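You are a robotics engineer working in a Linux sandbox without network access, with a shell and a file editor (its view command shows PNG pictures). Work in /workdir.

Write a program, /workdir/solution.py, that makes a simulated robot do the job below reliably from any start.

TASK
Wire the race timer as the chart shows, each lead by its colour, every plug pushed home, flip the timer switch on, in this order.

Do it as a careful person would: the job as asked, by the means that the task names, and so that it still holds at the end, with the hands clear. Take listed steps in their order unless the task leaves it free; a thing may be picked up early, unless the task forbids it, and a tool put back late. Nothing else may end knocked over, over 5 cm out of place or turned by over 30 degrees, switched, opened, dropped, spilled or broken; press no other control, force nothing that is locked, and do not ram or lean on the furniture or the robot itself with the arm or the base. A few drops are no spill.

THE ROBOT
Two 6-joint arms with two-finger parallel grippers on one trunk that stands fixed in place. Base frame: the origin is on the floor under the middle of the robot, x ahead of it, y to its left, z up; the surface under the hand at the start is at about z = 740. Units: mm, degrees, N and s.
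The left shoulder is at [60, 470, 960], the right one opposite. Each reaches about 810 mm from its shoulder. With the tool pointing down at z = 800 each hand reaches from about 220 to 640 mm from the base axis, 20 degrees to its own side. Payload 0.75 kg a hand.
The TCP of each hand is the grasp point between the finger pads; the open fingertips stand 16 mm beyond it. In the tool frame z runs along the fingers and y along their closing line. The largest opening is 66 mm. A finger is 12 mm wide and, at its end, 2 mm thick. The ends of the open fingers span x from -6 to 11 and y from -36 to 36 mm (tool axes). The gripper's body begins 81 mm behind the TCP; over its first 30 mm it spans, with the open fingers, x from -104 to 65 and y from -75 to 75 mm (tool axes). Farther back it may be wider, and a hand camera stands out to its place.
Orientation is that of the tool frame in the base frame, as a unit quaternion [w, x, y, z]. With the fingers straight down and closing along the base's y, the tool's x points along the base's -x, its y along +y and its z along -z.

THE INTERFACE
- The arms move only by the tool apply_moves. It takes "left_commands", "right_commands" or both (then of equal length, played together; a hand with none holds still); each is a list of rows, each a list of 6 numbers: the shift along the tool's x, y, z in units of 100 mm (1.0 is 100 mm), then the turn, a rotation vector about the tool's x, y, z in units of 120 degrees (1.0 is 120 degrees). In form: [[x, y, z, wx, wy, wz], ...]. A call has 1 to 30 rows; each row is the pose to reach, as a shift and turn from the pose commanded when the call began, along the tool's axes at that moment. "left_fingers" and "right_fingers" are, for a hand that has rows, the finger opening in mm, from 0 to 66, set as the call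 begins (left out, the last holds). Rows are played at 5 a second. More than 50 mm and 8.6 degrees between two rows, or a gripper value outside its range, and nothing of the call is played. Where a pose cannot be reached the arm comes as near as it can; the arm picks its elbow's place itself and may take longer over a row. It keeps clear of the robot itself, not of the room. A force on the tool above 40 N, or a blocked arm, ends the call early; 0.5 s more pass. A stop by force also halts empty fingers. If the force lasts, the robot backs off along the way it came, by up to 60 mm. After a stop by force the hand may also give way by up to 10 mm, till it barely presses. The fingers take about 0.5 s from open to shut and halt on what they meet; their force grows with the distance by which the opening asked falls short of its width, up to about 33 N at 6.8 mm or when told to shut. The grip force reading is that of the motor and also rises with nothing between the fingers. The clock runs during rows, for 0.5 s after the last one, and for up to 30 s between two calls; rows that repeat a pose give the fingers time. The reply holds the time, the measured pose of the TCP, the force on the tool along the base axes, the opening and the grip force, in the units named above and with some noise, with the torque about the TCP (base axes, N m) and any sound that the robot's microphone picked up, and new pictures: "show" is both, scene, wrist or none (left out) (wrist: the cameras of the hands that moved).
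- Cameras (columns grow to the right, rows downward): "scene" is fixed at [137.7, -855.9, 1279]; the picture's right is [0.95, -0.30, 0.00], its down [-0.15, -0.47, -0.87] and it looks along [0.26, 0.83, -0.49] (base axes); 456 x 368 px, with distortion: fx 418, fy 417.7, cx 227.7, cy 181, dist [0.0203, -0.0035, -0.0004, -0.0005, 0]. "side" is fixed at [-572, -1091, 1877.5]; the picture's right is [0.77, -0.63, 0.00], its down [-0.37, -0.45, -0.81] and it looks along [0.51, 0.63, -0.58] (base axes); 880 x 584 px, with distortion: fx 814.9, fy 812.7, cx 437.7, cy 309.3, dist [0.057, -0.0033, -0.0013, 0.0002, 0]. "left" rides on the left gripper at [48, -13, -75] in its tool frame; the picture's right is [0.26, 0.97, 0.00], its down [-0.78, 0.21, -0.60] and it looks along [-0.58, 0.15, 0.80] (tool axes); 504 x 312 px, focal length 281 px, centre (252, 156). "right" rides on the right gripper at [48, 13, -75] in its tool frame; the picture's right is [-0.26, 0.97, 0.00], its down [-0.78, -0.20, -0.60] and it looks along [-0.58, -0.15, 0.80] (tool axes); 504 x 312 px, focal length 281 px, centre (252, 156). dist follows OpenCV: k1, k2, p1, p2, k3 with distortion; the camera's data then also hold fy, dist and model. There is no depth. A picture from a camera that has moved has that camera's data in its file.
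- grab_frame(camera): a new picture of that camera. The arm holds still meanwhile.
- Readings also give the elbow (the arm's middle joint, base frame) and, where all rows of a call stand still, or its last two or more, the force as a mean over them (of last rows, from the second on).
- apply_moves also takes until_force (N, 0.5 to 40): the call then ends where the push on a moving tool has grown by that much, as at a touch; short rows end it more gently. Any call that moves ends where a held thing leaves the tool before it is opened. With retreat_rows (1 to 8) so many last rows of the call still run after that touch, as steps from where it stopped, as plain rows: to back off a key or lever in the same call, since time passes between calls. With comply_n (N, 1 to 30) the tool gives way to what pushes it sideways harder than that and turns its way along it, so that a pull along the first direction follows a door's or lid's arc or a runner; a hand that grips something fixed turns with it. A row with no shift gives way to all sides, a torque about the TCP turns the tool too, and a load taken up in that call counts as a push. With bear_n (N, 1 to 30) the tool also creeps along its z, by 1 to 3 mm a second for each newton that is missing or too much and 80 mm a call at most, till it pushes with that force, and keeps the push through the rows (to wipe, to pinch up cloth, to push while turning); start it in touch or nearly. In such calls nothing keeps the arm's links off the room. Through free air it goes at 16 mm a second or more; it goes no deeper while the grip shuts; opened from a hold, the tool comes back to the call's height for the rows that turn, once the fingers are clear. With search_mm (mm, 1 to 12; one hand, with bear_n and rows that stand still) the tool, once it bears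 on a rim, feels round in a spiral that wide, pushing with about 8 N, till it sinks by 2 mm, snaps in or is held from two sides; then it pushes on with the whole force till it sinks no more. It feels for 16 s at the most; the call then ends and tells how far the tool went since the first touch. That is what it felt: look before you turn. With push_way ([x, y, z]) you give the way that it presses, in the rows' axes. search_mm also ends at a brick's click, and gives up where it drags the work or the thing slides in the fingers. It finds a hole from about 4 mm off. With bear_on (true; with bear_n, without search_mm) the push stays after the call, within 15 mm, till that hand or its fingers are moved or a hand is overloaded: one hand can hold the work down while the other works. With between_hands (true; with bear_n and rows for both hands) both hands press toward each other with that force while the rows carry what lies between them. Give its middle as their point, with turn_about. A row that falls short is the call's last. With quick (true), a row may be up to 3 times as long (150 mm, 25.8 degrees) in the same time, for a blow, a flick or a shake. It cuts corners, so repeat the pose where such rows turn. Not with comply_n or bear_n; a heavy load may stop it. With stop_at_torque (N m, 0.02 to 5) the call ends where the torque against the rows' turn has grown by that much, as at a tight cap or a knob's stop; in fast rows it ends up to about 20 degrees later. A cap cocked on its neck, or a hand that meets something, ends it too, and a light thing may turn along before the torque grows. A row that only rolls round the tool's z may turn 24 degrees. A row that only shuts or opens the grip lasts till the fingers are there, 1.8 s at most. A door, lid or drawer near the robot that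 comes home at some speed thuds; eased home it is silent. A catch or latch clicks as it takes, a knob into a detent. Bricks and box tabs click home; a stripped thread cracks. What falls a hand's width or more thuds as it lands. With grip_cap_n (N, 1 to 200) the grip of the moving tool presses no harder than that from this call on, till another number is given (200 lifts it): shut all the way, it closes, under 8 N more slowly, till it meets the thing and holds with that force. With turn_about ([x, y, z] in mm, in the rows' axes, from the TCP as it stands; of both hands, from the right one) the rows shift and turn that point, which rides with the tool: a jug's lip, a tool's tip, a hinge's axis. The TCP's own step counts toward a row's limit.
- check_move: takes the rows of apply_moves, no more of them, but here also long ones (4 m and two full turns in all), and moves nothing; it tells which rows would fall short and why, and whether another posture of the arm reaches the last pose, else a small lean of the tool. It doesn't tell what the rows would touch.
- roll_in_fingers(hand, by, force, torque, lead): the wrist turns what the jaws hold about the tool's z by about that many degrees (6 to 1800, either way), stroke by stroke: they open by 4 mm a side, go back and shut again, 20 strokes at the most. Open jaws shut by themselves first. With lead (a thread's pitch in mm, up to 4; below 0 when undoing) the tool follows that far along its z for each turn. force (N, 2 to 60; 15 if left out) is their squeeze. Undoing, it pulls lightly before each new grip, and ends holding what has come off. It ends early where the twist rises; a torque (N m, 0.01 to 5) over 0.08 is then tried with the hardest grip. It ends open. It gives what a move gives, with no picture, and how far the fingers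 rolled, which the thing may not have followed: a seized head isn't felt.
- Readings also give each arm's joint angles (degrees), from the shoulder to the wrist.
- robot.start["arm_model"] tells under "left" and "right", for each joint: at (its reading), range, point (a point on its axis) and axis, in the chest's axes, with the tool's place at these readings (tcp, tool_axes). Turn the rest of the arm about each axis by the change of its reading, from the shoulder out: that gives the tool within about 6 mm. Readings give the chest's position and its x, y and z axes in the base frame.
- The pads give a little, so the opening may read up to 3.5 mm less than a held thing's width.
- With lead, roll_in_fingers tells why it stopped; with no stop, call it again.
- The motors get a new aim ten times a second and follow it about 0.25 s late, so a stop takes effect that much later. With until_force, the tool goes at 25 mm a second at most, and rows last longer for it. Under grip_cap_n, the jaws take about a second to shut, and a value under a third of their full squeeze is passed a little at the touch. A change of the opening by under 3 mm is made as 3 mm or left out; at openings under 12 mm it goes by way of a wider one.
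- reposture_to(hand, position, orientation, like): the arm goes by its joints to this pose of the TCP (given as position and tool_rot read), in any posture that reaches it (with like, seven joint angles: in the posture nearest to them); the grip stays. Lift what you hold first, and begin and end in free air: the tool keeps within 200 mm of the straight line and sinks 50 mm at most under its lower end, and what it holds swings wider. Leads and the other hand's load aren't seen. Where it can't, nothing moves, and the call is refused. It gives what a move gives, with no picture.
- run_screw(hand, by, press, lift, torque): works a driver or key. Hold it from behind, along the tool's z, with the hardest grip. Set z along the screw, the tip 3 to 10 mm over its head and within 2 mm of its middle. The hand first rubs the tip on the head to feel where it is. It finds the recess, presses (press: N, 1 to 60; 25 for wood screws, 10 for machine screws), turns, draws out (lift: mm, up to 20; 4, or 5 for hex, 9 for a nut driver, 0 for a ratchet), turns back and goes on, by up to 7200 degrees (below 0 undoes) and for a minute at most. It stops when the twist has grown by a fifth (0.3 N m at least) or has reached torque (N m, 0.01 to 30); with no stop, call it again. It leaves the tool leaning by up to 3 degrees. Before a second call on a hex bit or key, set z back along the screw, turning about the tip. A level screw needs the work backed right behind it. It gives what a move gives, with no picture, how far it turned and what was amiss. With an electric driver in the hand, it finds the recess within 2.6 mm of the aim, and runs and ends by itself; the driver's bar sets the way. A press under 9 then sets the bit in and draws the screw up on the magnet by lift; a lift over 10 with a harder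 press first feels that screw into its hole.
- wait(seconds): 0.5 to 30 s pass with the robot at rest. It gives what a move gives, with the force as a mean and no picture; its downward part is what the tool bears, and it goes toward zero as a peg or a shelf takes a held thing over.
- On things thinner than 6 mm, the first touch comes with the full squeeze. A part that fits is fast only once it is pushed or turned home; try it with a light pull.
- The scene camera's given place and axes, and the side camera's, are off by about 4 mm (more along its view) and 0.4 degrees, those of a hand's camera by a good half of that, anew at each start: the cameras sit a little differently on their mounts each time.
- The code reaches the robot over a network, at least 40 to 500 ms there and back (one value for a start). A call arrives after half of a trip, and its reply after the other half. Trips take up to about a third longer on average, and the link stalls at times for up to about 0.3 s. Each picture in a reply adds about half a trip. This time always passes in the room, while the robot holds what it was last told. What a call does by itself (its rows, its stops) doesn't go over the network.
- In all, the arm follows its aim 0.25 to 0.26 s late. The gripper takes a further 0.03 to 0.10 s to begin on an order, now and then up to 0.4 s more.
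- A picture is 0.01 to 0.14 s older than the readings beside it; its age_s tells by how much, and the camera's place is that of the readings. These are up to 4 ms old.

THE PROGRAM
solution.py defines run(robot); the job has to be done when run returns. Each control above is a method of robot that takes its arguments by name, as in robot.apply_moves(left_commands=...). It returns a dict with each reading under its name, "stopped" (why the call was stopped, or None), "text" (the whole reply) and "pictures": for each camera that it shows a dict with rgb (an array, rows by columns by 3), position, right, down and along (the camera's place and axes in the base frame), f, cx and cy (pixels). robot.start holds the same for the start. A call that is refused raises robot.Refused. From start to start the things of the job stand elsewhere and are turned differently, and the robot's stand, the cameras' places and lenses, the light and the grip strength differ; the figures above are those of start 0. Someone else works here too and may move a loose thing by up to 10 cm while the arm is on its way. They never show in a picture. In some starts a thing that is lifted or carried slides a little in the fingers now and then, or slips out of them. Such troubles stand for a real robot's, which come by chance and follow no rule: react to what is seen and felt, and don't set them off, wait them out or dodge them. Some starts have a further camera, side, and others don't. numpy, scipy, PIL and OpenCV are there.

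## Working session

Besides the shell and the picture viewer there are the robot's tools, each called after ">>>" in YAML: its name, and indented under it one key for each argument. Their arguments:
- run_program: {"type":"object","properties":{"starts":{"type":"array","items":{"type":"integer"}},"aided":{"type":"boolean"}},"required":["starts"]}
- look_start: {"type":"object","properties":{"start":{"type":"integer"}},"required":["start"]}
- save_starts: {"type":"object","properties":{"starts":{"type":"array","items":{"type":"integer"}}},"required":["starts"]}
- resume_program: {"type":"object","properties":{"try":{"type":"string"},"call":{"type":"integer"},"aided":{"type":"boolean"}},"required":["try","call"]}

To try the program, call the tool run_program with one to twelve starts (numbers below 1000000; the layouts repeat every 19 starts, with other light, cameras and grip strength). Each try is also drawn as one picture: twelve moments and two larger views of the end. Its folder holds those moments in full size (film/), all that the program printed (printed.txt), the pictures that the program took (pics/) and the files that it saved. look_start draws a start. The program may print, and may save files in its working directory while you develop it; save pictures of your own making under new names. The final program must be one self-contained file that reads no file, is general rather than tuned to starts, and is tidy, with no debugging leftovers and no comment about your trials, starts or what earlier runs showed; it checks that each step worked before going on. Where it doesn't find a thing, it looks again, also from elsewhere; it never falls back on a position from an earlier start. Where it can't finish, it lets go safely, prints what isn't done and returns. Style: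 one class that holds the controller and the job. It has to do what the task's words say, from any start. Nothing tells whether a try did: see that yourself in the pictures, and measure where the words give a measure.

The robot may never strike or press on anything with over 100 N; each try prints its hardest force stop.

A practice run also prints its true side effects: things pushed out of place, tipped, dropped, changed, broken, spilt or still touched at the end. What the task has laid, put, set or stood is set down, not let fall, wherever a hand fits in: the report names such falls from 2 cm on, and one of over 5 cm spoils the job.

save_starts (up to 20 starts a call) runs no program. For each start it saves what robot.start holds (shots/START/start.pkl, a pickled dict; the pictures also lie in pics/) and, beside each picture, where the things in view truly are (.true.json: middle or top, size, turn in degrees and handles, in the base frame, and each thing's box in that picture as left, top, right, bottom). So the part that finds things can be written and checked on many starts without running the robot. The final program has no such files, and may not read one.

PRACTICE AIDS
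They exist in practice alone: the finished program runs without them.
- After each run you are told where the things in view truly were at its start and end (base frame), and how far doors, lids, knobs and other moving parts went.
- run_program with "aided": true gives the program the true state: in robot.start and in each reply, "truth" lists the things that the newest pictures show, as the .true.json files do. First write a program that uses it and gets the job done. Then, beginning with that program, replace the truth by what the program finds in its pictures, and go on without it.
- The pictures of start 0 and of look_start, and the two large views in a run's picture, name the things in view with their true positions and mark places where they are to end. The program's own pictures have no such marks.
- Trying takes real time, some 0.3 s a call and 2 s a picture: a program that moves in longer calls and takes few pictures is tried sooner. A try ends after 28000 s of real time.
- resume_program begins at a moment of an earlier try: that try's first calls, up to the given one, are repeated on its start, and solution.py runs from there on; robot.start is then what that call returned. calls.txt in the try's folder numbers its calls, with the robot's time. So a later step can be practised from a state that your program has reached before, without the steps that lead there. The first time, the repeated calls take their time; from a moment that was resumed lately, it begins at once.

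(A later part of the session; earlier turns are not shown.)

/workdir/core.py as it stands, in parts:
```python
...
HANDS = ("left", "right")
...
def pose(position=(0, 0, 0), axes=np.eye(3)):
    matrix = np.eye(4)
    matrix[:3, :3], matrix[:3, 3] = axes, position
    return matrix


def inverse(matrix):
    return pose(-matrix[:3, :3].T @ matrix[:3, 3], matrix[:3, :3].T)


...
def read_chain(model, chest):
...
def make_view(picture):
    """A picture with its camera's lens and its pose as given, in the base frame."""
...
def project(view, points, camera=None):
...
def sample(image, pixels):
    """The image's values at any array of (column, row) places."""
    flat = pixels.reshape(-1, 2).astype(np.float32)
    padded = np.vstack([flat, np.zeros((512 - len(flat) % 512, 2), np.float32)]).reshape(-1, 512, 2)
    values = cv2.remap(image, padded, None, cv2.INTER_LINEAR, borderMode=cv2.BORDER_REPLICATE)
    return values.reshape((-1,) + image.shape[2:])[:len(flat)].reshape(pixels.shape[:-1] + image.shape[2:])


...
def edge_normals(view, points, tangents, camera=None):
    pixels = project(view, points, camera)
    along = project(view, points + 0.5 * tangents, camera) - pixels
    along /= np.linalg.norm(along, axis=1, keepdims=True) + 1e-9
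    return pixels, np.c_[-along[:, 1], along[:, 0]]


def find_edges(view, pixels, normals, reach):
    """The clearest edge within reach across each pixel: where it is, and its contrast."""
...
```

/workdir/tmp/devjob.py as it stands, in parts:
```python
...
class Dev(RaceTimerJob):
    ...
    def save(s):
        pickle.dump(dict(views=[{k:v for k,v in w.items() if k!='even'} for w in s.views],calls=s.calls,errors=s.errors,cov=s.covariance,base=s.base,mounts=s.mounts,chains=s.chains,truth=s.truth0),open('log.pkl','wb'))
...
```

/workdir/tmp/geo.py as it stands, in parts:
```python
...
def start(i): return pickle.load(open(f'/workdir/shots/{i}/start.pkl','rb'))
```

View /workdir/tmp/z.png

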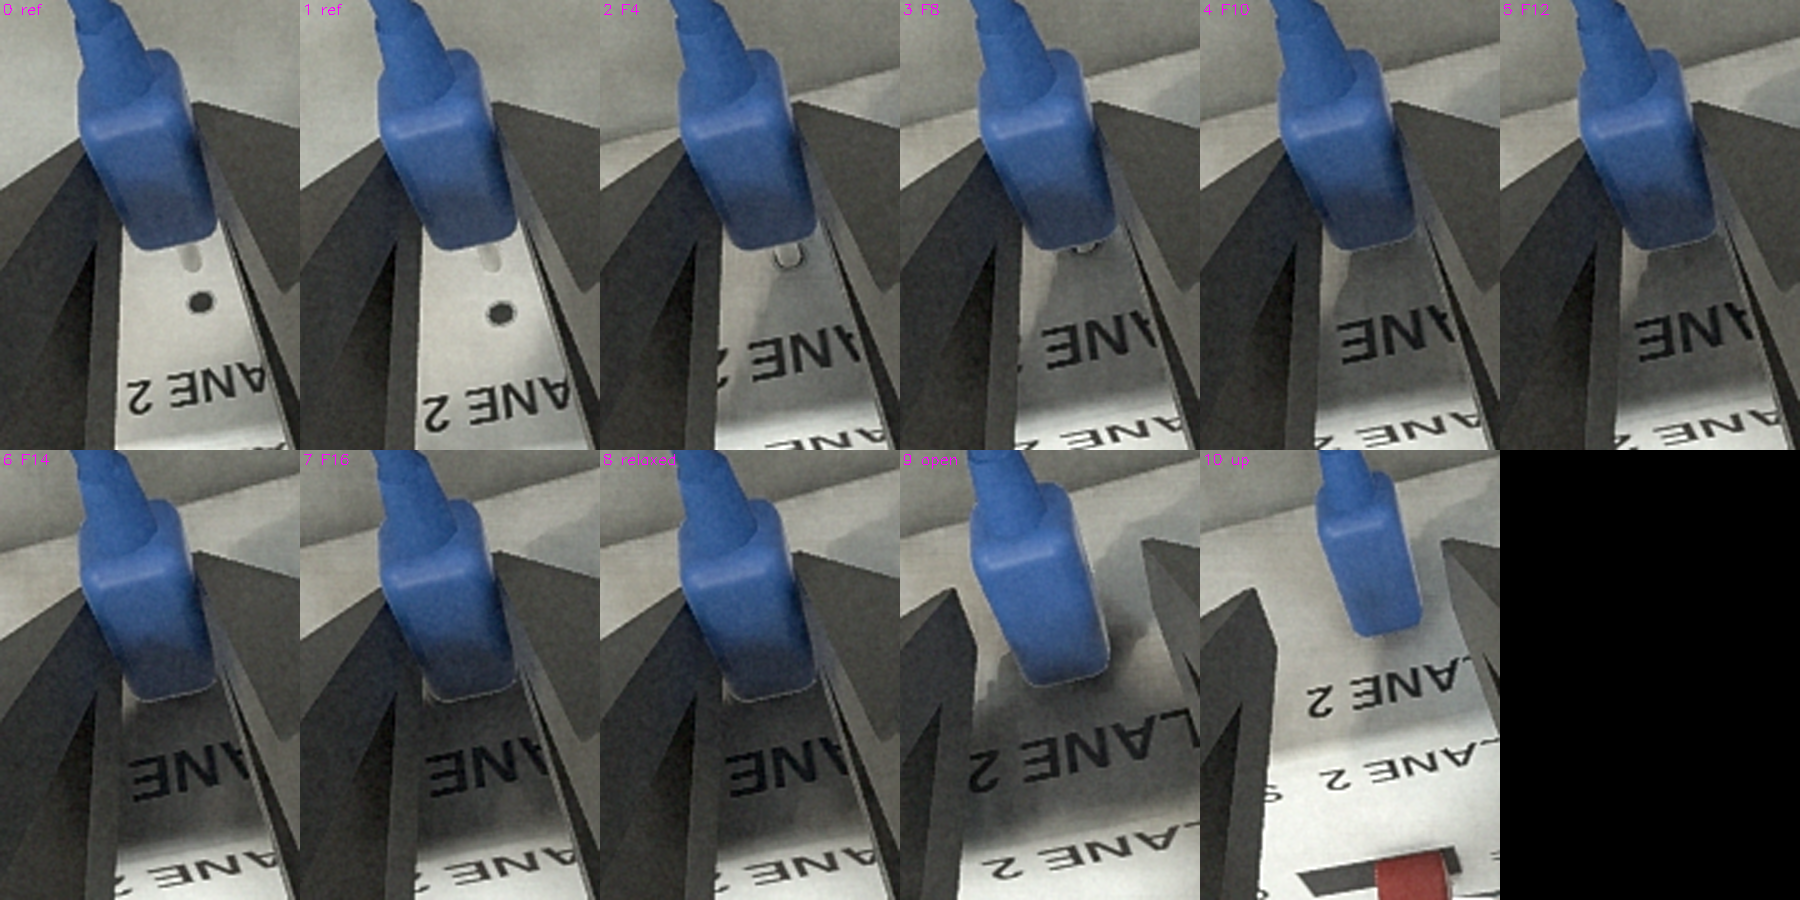

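```bash
cd /workdir; python - <<'E'
import json,glob,numpy as np,pickle,cv2
from PIL import Image
ims=[]
col={'red':(220,0,0),'blue':(0,0,255),'yellow':(220,180,0),'black':(0,0,0),'grey':(130,130,130)}
for s in range(19):
    T={}
    for f in glob.glob(f'shots/{s}/pics/*.true.json'):
        d=json.load(open(f)); d=d if isinstance(d,list) else d.get('things',d)
        for t in d: T[(t['name'],tuple(t['centre']))]=t
    sw=[t for t in T.values() if 'switch' in t['name']]
    im=np.full((260,470,3),255,np.uint8); P=lambda x,y:(int(235-y/2.6),int(258-x/2.6))
    o=None
    if sw:
        o=np.array(sw[0]['centre'][:2])+(-48,47)
        for y,w in ((269,60),(175,70),(0,210),(-174,90),(-293,89)): cv2.rectangle(im,P(o[0],o[1]+y-w/2),P(o[0]+70,o[1]+y+w/2),(0,150,0),1)
    for sy in (470,-470): cv2.circle(im,P(60,sy),4,(0,0,0),-1); cv2.circle(im,P(60,sy),int(590/2.6),(200,200,200),1)
    for c in col:
        ps=[t for t in T.values() if t['name']==c+' plug']
        if len(ps)==2: cv2.line(im,P(*ps[0]['centre'][:2]),P(*ps[1]['centre'][:2]),col[c],1,cv2.LINE_AA)
        for t in ps:
            a=np.radians(t['yaw']+90); p=np.array(t['centre'][:2]); d=np.array([np.cos(a),np.sin(a)])*22
            cv2.line(im,P(*(p-d)),P(*(p+d)),col[c],4)
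    cv2.putText(im,f'{s} {o}',(5,15),0,.45,(255,0,255)); cv2.rectangle(im,(0,0),(469,259),(0,0,0)); ims.append(im)
ims.append(ims[0]*0)
Image.fromarray(np.vstack([np.hstack(ims[i:i+4]) for i in range(0,20,4)])).save('tmp/z.png')
E
```

```text
(no output)
```

View /workdir/tmp/z.png

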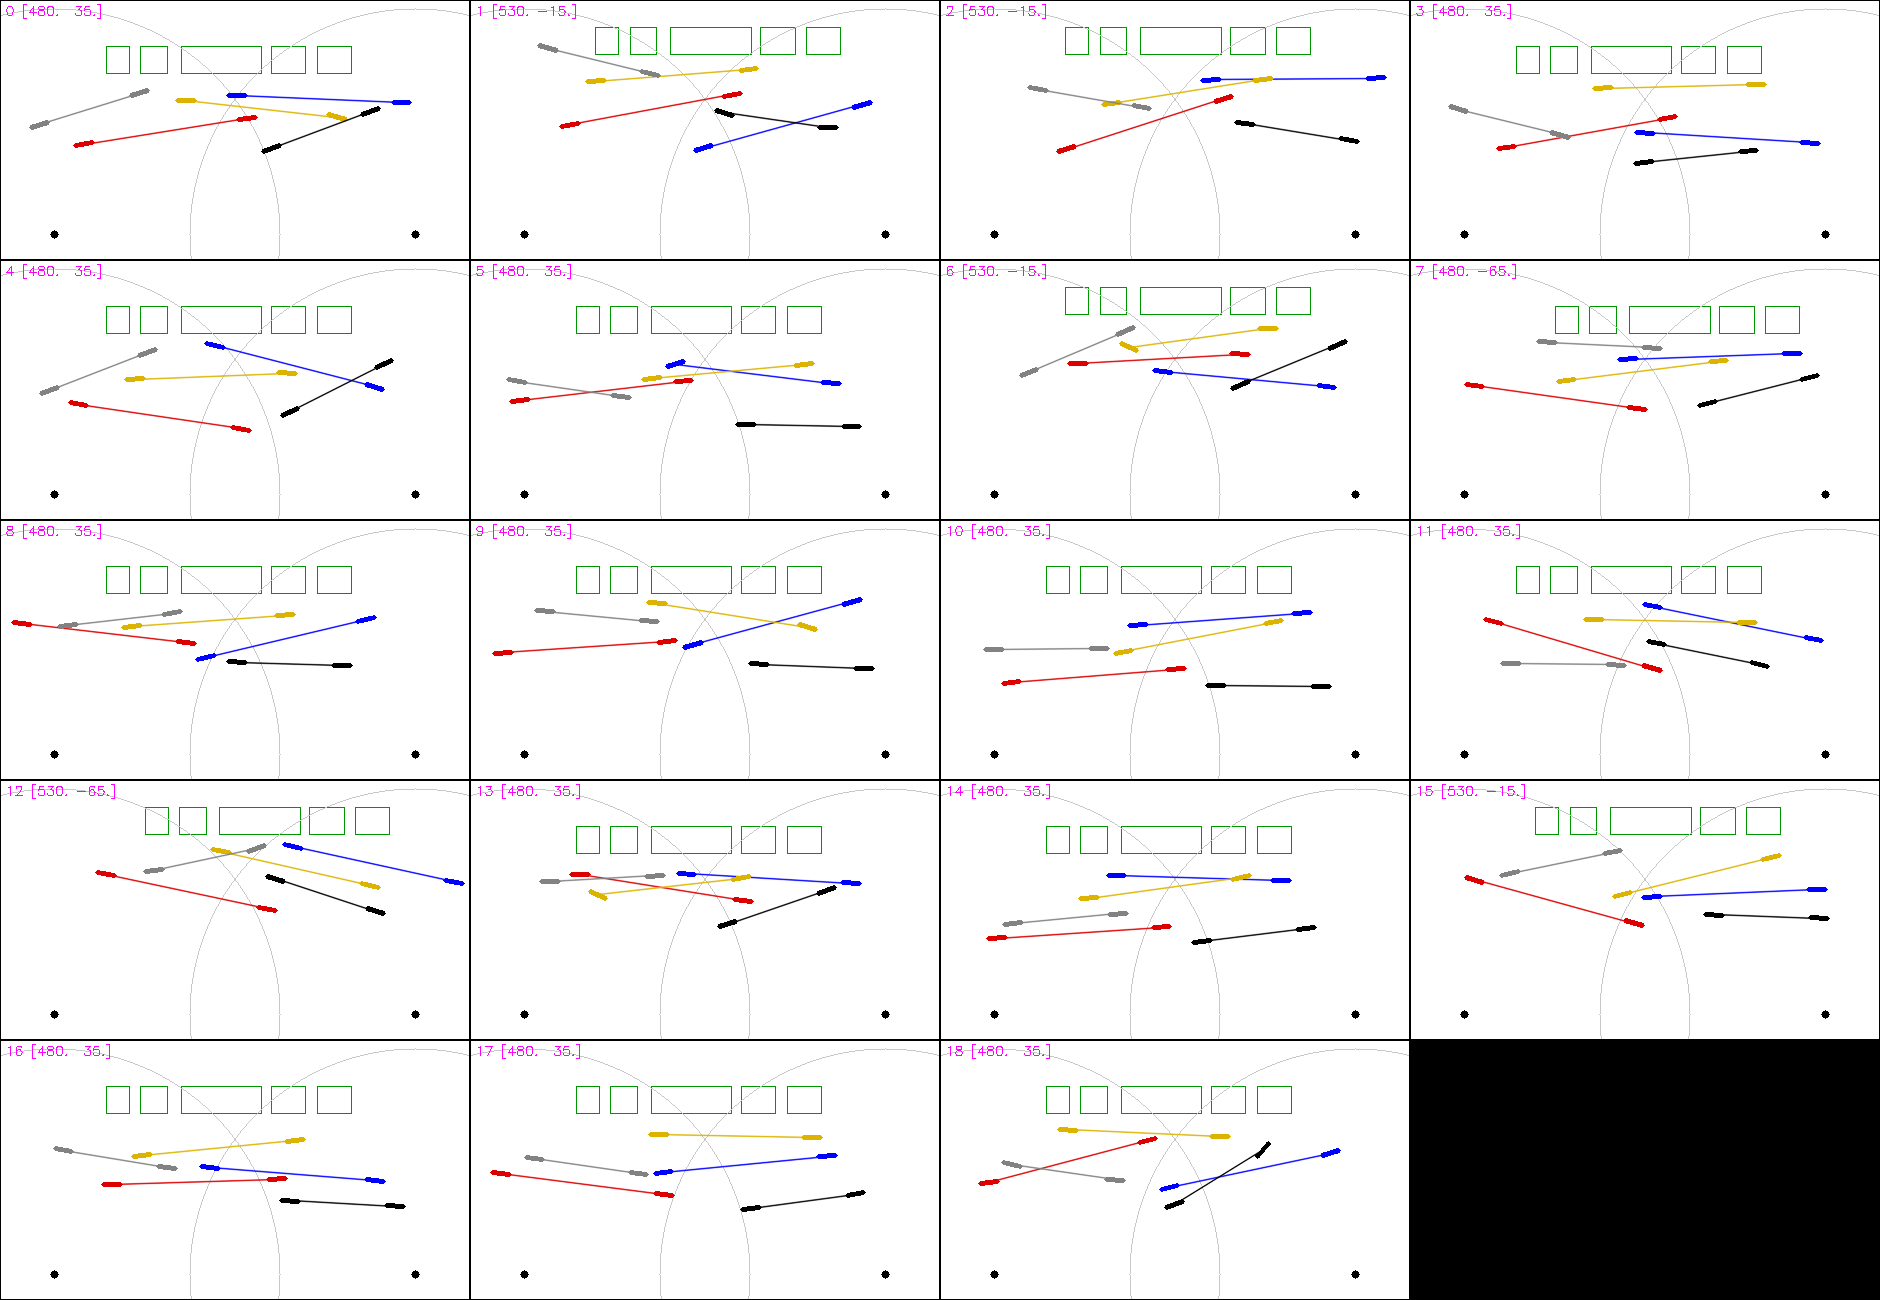

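View /workdir/runs/013_start0/film.png

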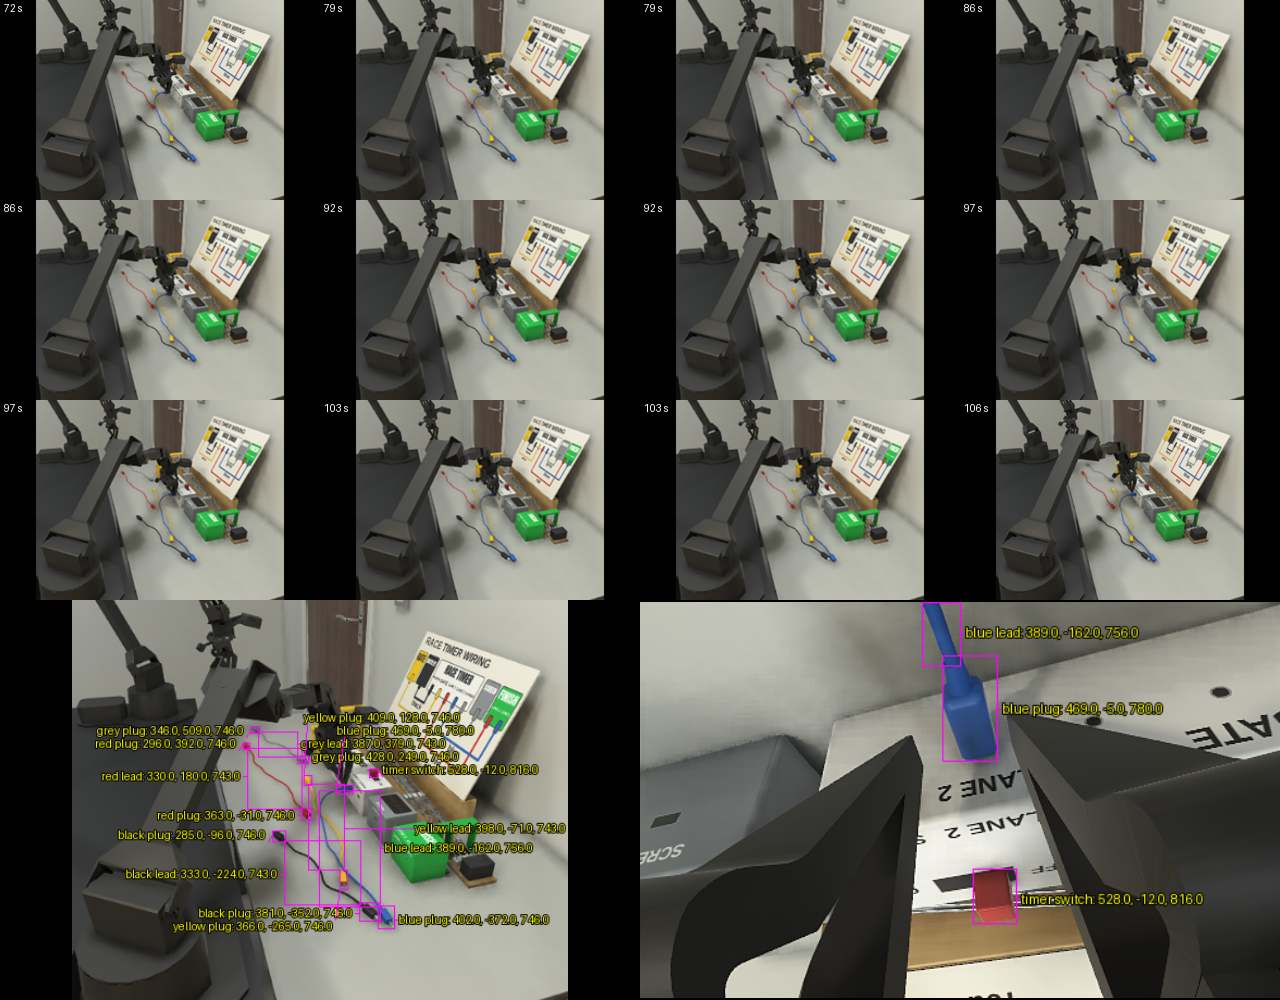

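```bash
cd /workdir; export OMP_NUM_THREADS=1 OPENBLAS_NUM_THREADS=1; cat > tmp/i.py <<'E'
from f import *
S=pickle.load(open('shots/0/start.pkl','rb'))
for h in HANDS:
    ch=read_chain(S['arm_model'][h],np.array(S['chest position'])); print(ch['range'].tolist()); 
    print(ch['points'],ch['axes'])
ims=[]
for s in (0,1,7,12):
    S=pickle.load(open(f'shots/{s}/start.pkl','rb'))
    n='side' if 'side' in S['pictures'] else 'scene'
    v=make_view(S['pictures'][n]); y,x=np.meshgrid(np.arange(800,-800,-2.),np.arange(800,-100,-2.))
    im=sample(v['rgb'],project(v,np.stack([x,y,0*x+740],-1))).copy()
    for X in (100,200,300): cv2.line(im,(0,(800-X)//2),(20,(800-X)//2),(255,0,255)); cv2.line(im,(390,(800-X)//2),(410,(800-X)//2),(255,0,255))
    ims.append(im)
Image.fromarray(np.vstack([np.hstack(ims[:2]),np.hstack(ims[2:])])).save('tmp/z.png')
E
python tmp/i.py
```

```text
[[-175.0, 175.0], [-104.0, 70.0], [2.0, 178.0], [-175.0, 175.0], [-105.0, 126.0], [-175.0, 175.0]]
[[  60.2  469.8  912. ]
 [  60.2  469.8  960. ]
 [ 172.6  362.7 1223.5]
 [ 315.7  226.5 1192.5]
 [ 387.3  158.3 1177. ]
 [ 385.9  159.7 1072.3]] [[ 0.    0.   -1.  ]
 [ 0.69  0.72  0.  ]
 [ 0.69  0.72  0.  ]
 [-0.72  0.68  0.15]
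 [ 0.69  0.72  0.  ]
 [ 0.01 -0.01  1.  ]]
[[-175.0, 175.0], [-104.0, 70.0], [2.0, 178.0], [-175.0, 175.0], [-105.0, 126.0], [-175.0, 175.0]]
[[  60.2 -470.2  911.9]
 [  60.2 -470.2  960. ]
 [ 123.6 -359.3 1237.9]
 [ 221.8 -187.6 1267.8]
 [ 270.8 -101.8 1282.7]
 [ 270.1 -103.3 1178. ]] [[ 0.    0.    1.  ]
 [-0.87  0.5   0.  ]
 [-0.87  0.5   0.  ]
 [ 0.49  0.86  0.15]
 [-0.87  0.5  -0.  ]
 [-0.01 -0.01 -1.  ]]
```

View /workdir/tmp/z.png

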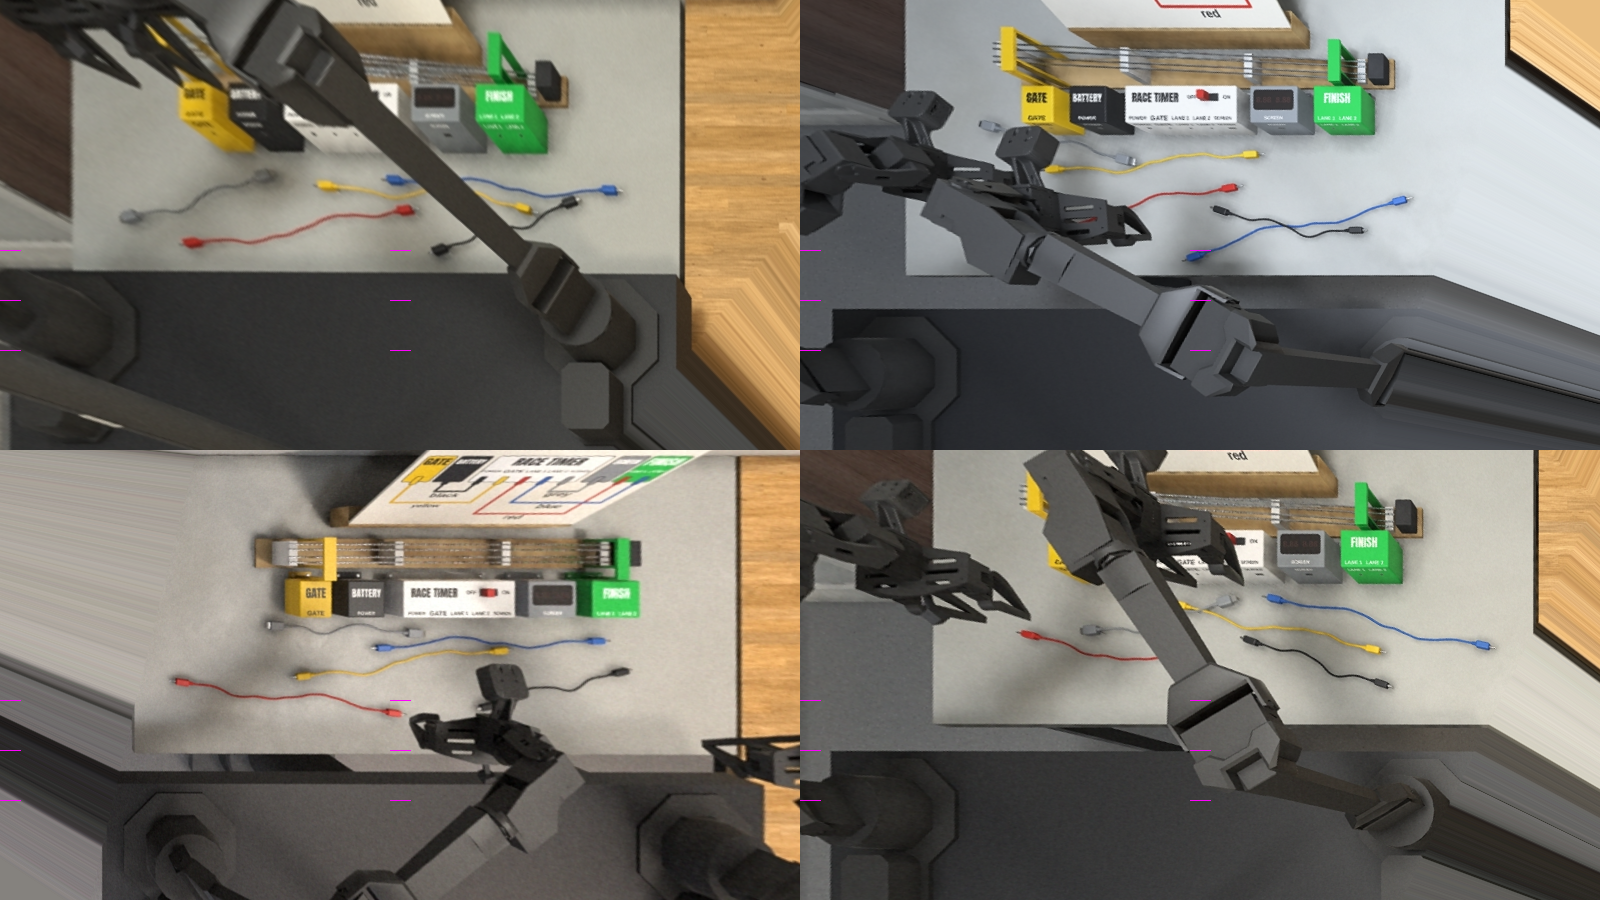

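```bash
cd /workdir; export OMP_NUM_THREADS=1 OPENBLAS_NUM_THREADS=1; cat > tmp/i.py <<'E'
from f import *
A=[];b=[]
for s,xa in ((0,256),(1,183),(7,158),(12,198)):
    S=pickle.load(open(f'shots/{s}/start.pkl','rb'))
    n='side' if 'side' in S['pictures'] else 'scene'
    c=S['pictures'][n]['position']; print(s,n,c,S['chest position'])
    k=(c[0]-xa)/(c[2]-740); A.append([1,-k]); b.append(xa)
print(np.linalg.lstsq(np.array(A),np.array(b,float),rcond=None))
E
python tmp/i.py
```

```text
0 side [ -572.  -1091.   1877.5] [0.2, -0.2, 960.0]
1 side [ 106.7 -814.  1888.2] [-0.0, 0.1, 960.1]
7 side [ 603.9  756.4 1943.3] [-0.1, -0.1, 960.0]
12 side [ -35.5 -893.5 1892.8] [0.1, -0.0, 960.0]
(array([184.59,  90.43]), array([160.9]), np.int32(2), array([2.03, 0.77]))
```

View /workdir/start0/pics/000_side.png

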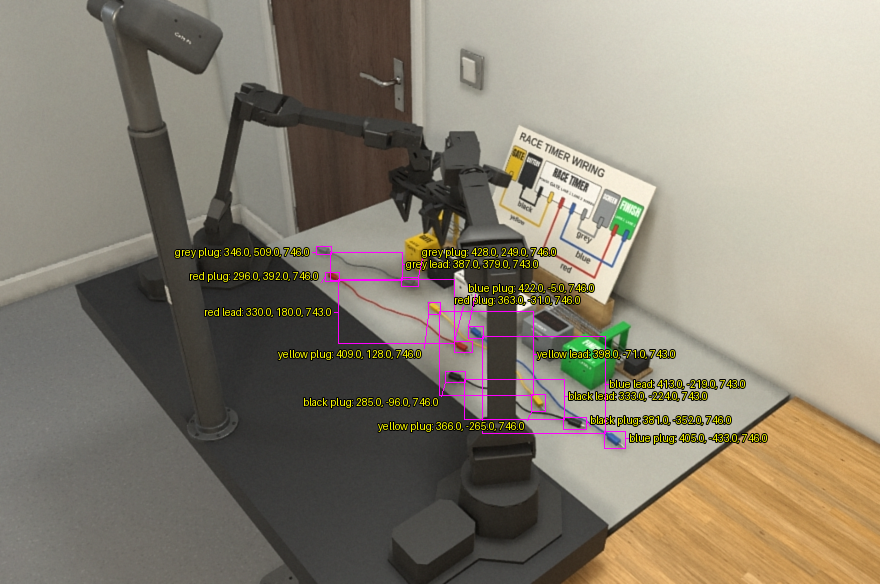

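```bash
cd /workdir; export OMP_NUM_THREADS=1 OPENBLAS_NUM_THREADS=1; cat > tmp/i.py <<'E'
from f import *
ims=[]
for s in range(8):
    S=pickle.load(open(f'shots/{s}/start.pkl','rb'))
    for h in HANDS:
        v=make_view(S['pictures'][h]); w,x,y,z=S[h+'_tool_rot']; T=pose(S[h+'_position'],Rotation.from_quat([x,y,z,w]).as_matrix())
        M=inverse(T)@v['pose']; print(s,h,M[:3,3],M[:3,2],v['f'],v['centre'],S[h+'_gripper_width'])
        if s<4:
            im=v['rgb'][:, ::1 if h=='left' else -1][40:160,110:400]; im=cv2.resize((255*(im/255.)**.6).astype(np.uint8),None,fx=3,fy=3,interpolation=cv2.INTER_CUBIC); ims.append(im)
Image.fromarray(np.vstack([np.hstack(ims[i:i+2]) for i in range(0,8,2)])).save('tmp/z.png')
E
python tmp/i.py
```

```text
0 left [ 47.25 -13.28 -75.  ] [-0.58  0.15  0.8 ] [281.4 281.4] [251.5 155.5] 66.1
0 right [ 47.9   12.63 -75.5 ] [-0.58 -0.15  0.8 ] [281.4 281.4] [251.5 155.5] 66.1
1 left [ 48.12 -13.19 -75.08] [-0.58  0.15  0.8 ] [281.4 281.4] [251.5 155.5] 66.0
1 right [ 47.35  12.93 -75.51] [-0.58 -0.15  0.8 ] [281.4 281.4] [251.5 155.5] 66.0
2 left [ 47.35 -13.04 -74.81] [-0.58  0.15  0.8 ] [281.4 281.4] [251.5 155.5] 65.9
2 right [ 47.65  12.63 -75.4 ] [-0.57 -0.15  0.8 ] [281.4 281.4] [251.5 155.5] 65.9
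3 left [ 47.07 -13.49 -74.89] [-0.58  0.15  0.8 ] [281.4 281.4] [251.5 155.5] 66.0
3 right [ 48.18  12.83 -75.51] [-0.58 -0.15  0.8 ] [281.4 281.4] [251.5 155.5] 66.0
4 left [ 46.87 -13.24 -75.06] [-0.58  0.15  0.8 ] [281.4 281.4] [251.5 155.5] 65.9
4 right [ 47.93  13.08 -75.68] [-0.58 -0.15  0.8 ] [281.4 281.4] [251.5 155.5] 65.9
5 left [ 47.45 -13.44 -75.06] [-0.58  0.15  0.8 ] [281.4 281.4] [251.5 155.5] 65.9
5 right [ 47.83  13.03 -75.65] [-0.58 -0.15  0.8 ] [281.4 281.4] [251.5 155.5] 65.9
6 left [ 47.19 -13.14 -74.52] [-0.58  0.15  0.8 ] [281.4 281.4] [251.5 155.5] 66.0
6 right [ 48.38  12.84 -75.4 ] [-0.58 -0.15  0.8 ] [281.4 281.4] [251.5 155.5] 66.0
7 left [ 48.15 -12.89 -74.88] [-0.58  0.16  0.8 ] [281.4 281.4] [251.5 155.5] 66.0
7 right [ 47.28  12.69 -75.33] [-0.58 -0.15  0.8 ] [281.4 281.4] [251.5 155.5] 66.0
```

View /workdir/tmp/z.png

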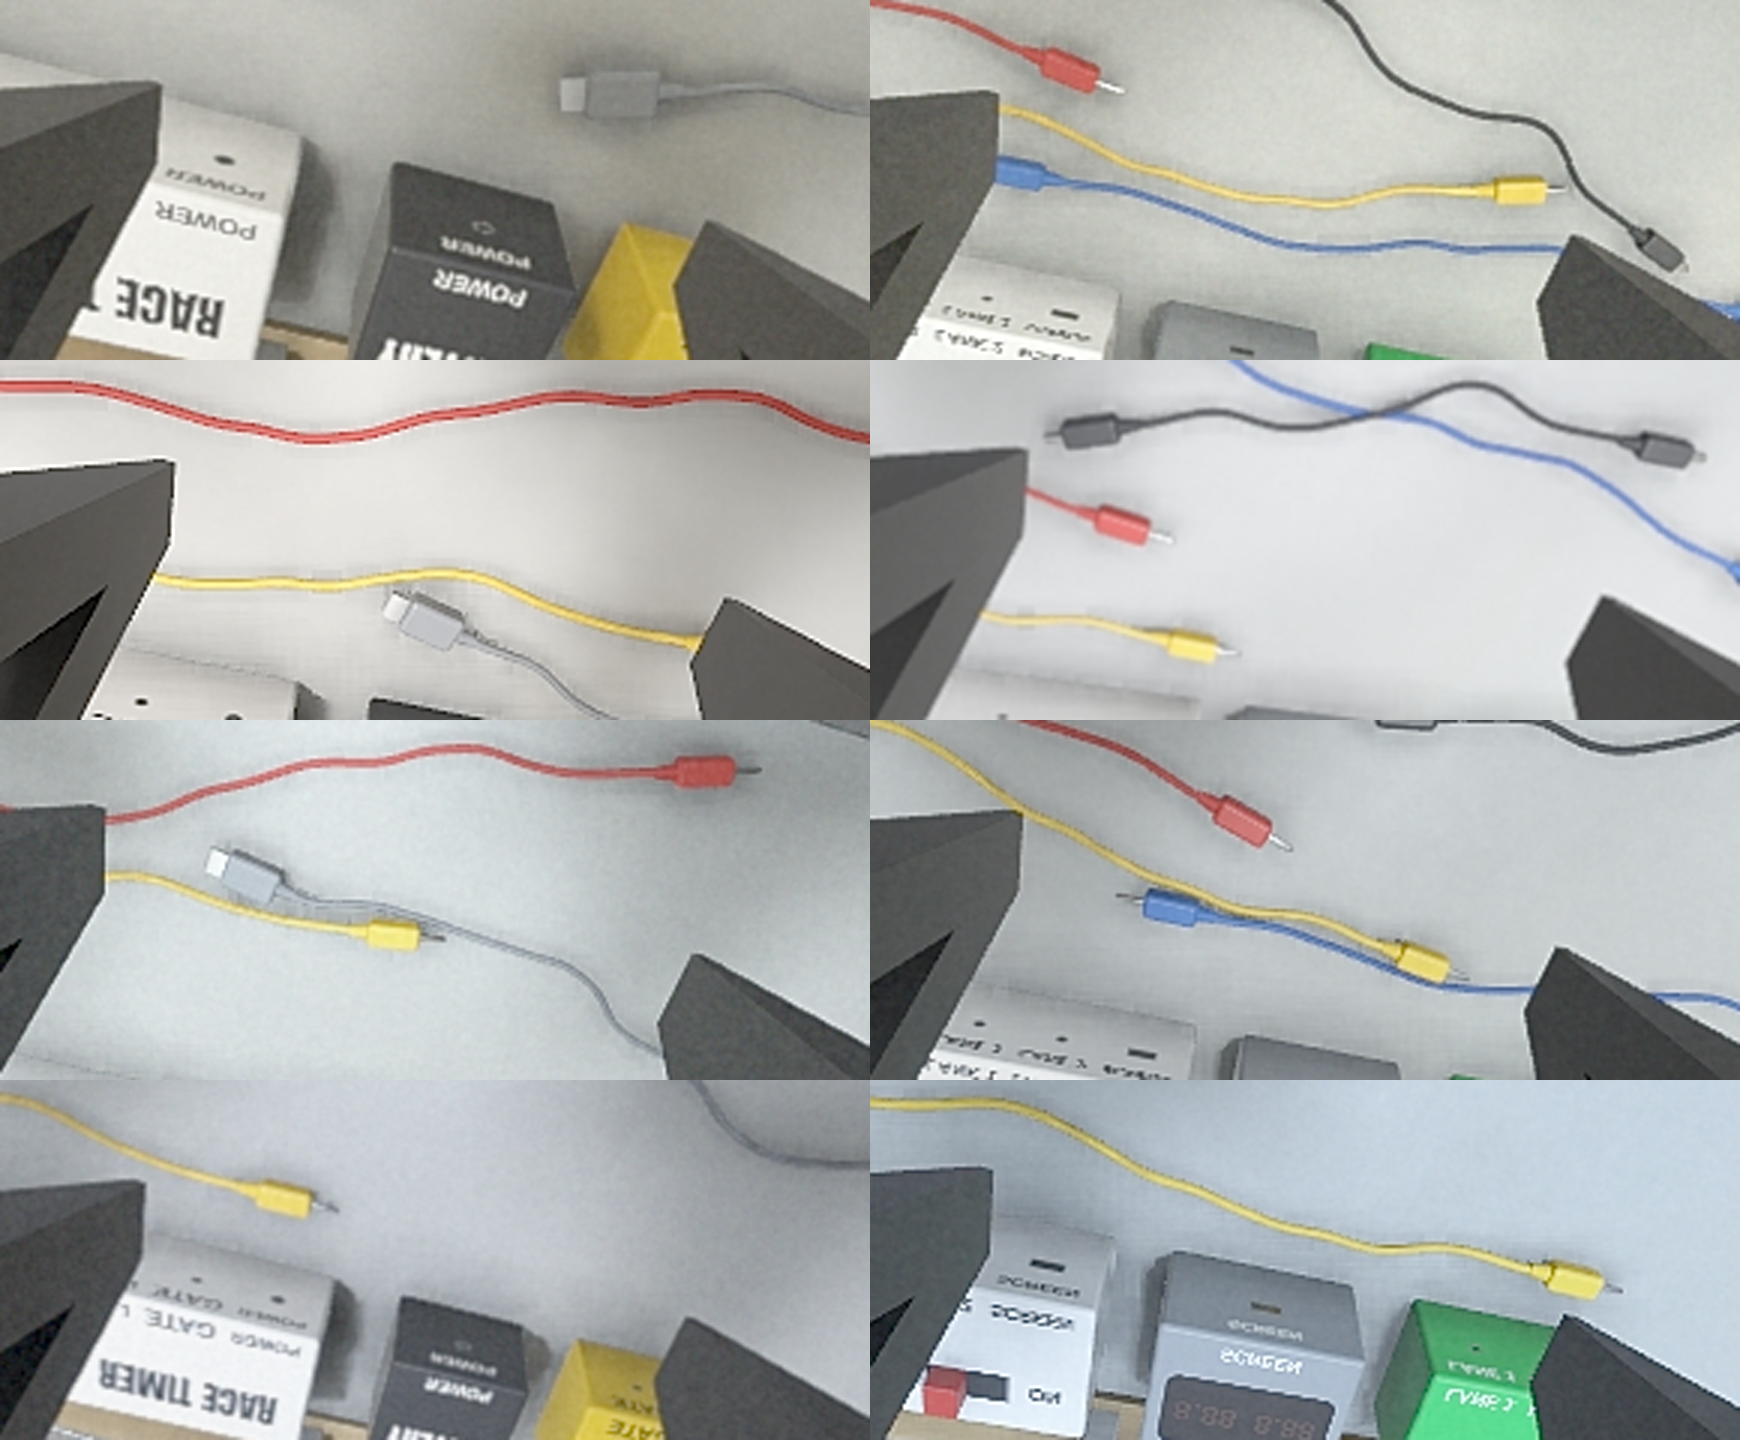

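```bash
cd /workdir; export OMP_NUM_THREADS=1 OPENBLAS_NUM_THREADS=1; cat > tmp/i.py <<'E'
from f import *
from scipy.optimize import least_squares
V=[]
for s in range(19):
    S=pickle.load(open(f'shots/{s}/start.pkl','rb'))
    for h in HANDS:
        v=make_view(S['pictures'][h]); w,x,y,z=S[h+'_tool_rot']; T=pose(S[h+'_position'],Rotation.from_quat([x,y,z,w]).as_matrix())
        v['pose']=inverse(T)@v['pose']; v['h']=h; V.append(v)
for h in HANDS: print(h,np.mean([v['pose'] for v in V if v['h']==h],0)[:3].round(4).tolist())
def model(p):
    xa,xb,xc,xd,yd,zt=p; P=[];T=[]
    for s in (-1,1):
        c=np.array([(xd,33+yd,0),(xa,35,zt),(xa,33,zt),(xb,33,zt),(xc,33,0)])*(1,s,1)
        for a,b in ((c[0],c[1]),(c[2],c[3]),(c[3],c[4])):
            u=np.linspace(.15,.85,8)[:,None]; P.append(a+(b-a)*u); T.append(np.tile((b-a)/np.linalg.norm(b-a),(8,1)))
    return np.vstack(P),np.vstack(T)
p=np.array([9,-2,-4,10,7,16.5]); 
def coarse(v,P,T):
    px,n=edge_normals(v,P,T); g=np.arange(-8,8.1,1.); G=np.reshape(np.meshgrid(g,g,g),(3,-1)).T
    q=project(v,P-G[:,None]); im=cv2.GaussianBlur(v['even'].mean(2),(0,0),1)
    sc=np.minimum(abs(sample(im,q+1.5*n)-sample(im,q-1.5*n)),30).mean(1); return G[sc.argmax()]
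t=np.array([coarse(v,*model(p)) for v in V])
for reach in (5,4,3,2,2):
    P,T=model(p); obs=[]
    for v,d in zip(V,t):
        px,n=edge_normals(v,P-d,T); f,c=find_edges(v,px,n,reach); obs.append((f,n,np.minimum(1,c/10)))
    def res(x):
        P,_=model(x[:6]); t=x[6:].reshape(-1,3)
        return np.concatenate([((project(v,P-d)-f)*n).sum(1)*c for v,d,(f,n,c) in zip(V,t,obs)]+[t.ravel()*.05,(x[:6]-[9,-2,-4,10,7,16.5])*.1])
    r=least_squares(res,np.r_[p,t.ravel()],loss='soft_l1',f_scale=.4,max_nfev=6); p=r.x[:6]; t=r.x[6:].reshape(-1,3); print(p,np.median(abs(r.fun)))
print(t.reshape(19,6)); print(t.mean(0),t.std(0))
ims=[]
for v,d in list(zip(V,t))[:8]:
    im=cv2.resize((255*(v['rgb'][40:160,110:400]/255.)**.6).astype(np.uint8),None,fx=3,fy=3,interpolation=cv2.INTER_CUBIC)
    for u in project(v,model(p)[0]-d): cv2.circle(im,tuple(np.round((u-(110,40))*3+1).astype(int)),1,(255,0,255),-1)
    ims.append(im)
Image.fromarray(np.vstack([np.hstack(ims[i:i+2]) for i in range(0,6,2)])).save('tmp/z.png')
E
python tmp/i.py
```

```text
left [[0.2564, -0.7757, -0.5766, 47.3113], [0.9666, 0.2054, 0.1535, -12.8133], [-0.0006, -0.5967, 0.8025, -74.8952]]
right [[-0.2562, -0.7759, -0.5765, 47.901], [0.9666, -0.2055, -0.1529, 12.7052], [0.0002, -0.5965, 0.8026, -75.5476]]
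[ 7.73 -1.86 -4.89 11.11  8.11 15.95] 0.27189624493587417
[ 7.86 -1.92 -4.94 11.13  8.64 15.91] 0.23059311234597482
[ 8.22 -1.55 -4.49 11.22  9.23 15.63] 0.22008393805941706
[ 8.23 -1.55 -4.5  11.24  9.22 15.69] 0.2178456002871795
[ 8.22 -1.55 -4.51 11.24  9.25 15.71] 0.21969333154154488
[[-0.02  0.11 -1.95 -0.8  -1.81  3.39]
 [-0.32 -2.    0.31 -1.63  0.87  4.3 ]
 [-0.94  4.23  4.54  1.43 -1.03 -3.37]
 [ 2.6   1.93 -1.83 -1.07 -3.08  3.1 ]
 [ 2.49  2.59 -3.44 -4.32 -0.42  4.12]
 [ 0.41  1.12  0.43 -1.97  0.29 -0.05]
 [ 0.75  1.8  -5.85 -5.09  0.02  3.  ]
 [ 0.83  0.87  1.17  2.25  1.36 -4.15]
 [ 2.68 -0.34 -1.86  0.31  0.66 -0.59]
 [-0.04 -2.3  -3.76 -1.11  0.88  0.1 ]
 [-3.98  3.23  2.96  0.47  1.12 -3.91]
 [-0.08  0.26  2.91 -4.51 -0.49  0.79]
 [ 3.71 -0.88 -0.54  2.54  0.74 -2.16]
 [-0.41 -0.61  2.55  0.02 -0.58 -0.73]
 [-0.17 -0.18  1.11  0.26  1.22  1.53]
 [ 2.37 -1.58 -4.04  0.8   1.59 -3.68]
 [-2.57  1.13  2.25  2.36  0.63 -2.18]
 [ 3.78 -0.75 -0.57 -2.25 -3.27  0.02]
 [ 0.36 -2.31  2.4  -1.74 -0.79  0.63]]
[-0.07  0.11 -0.08] [2.19 1.62 2.72]
```

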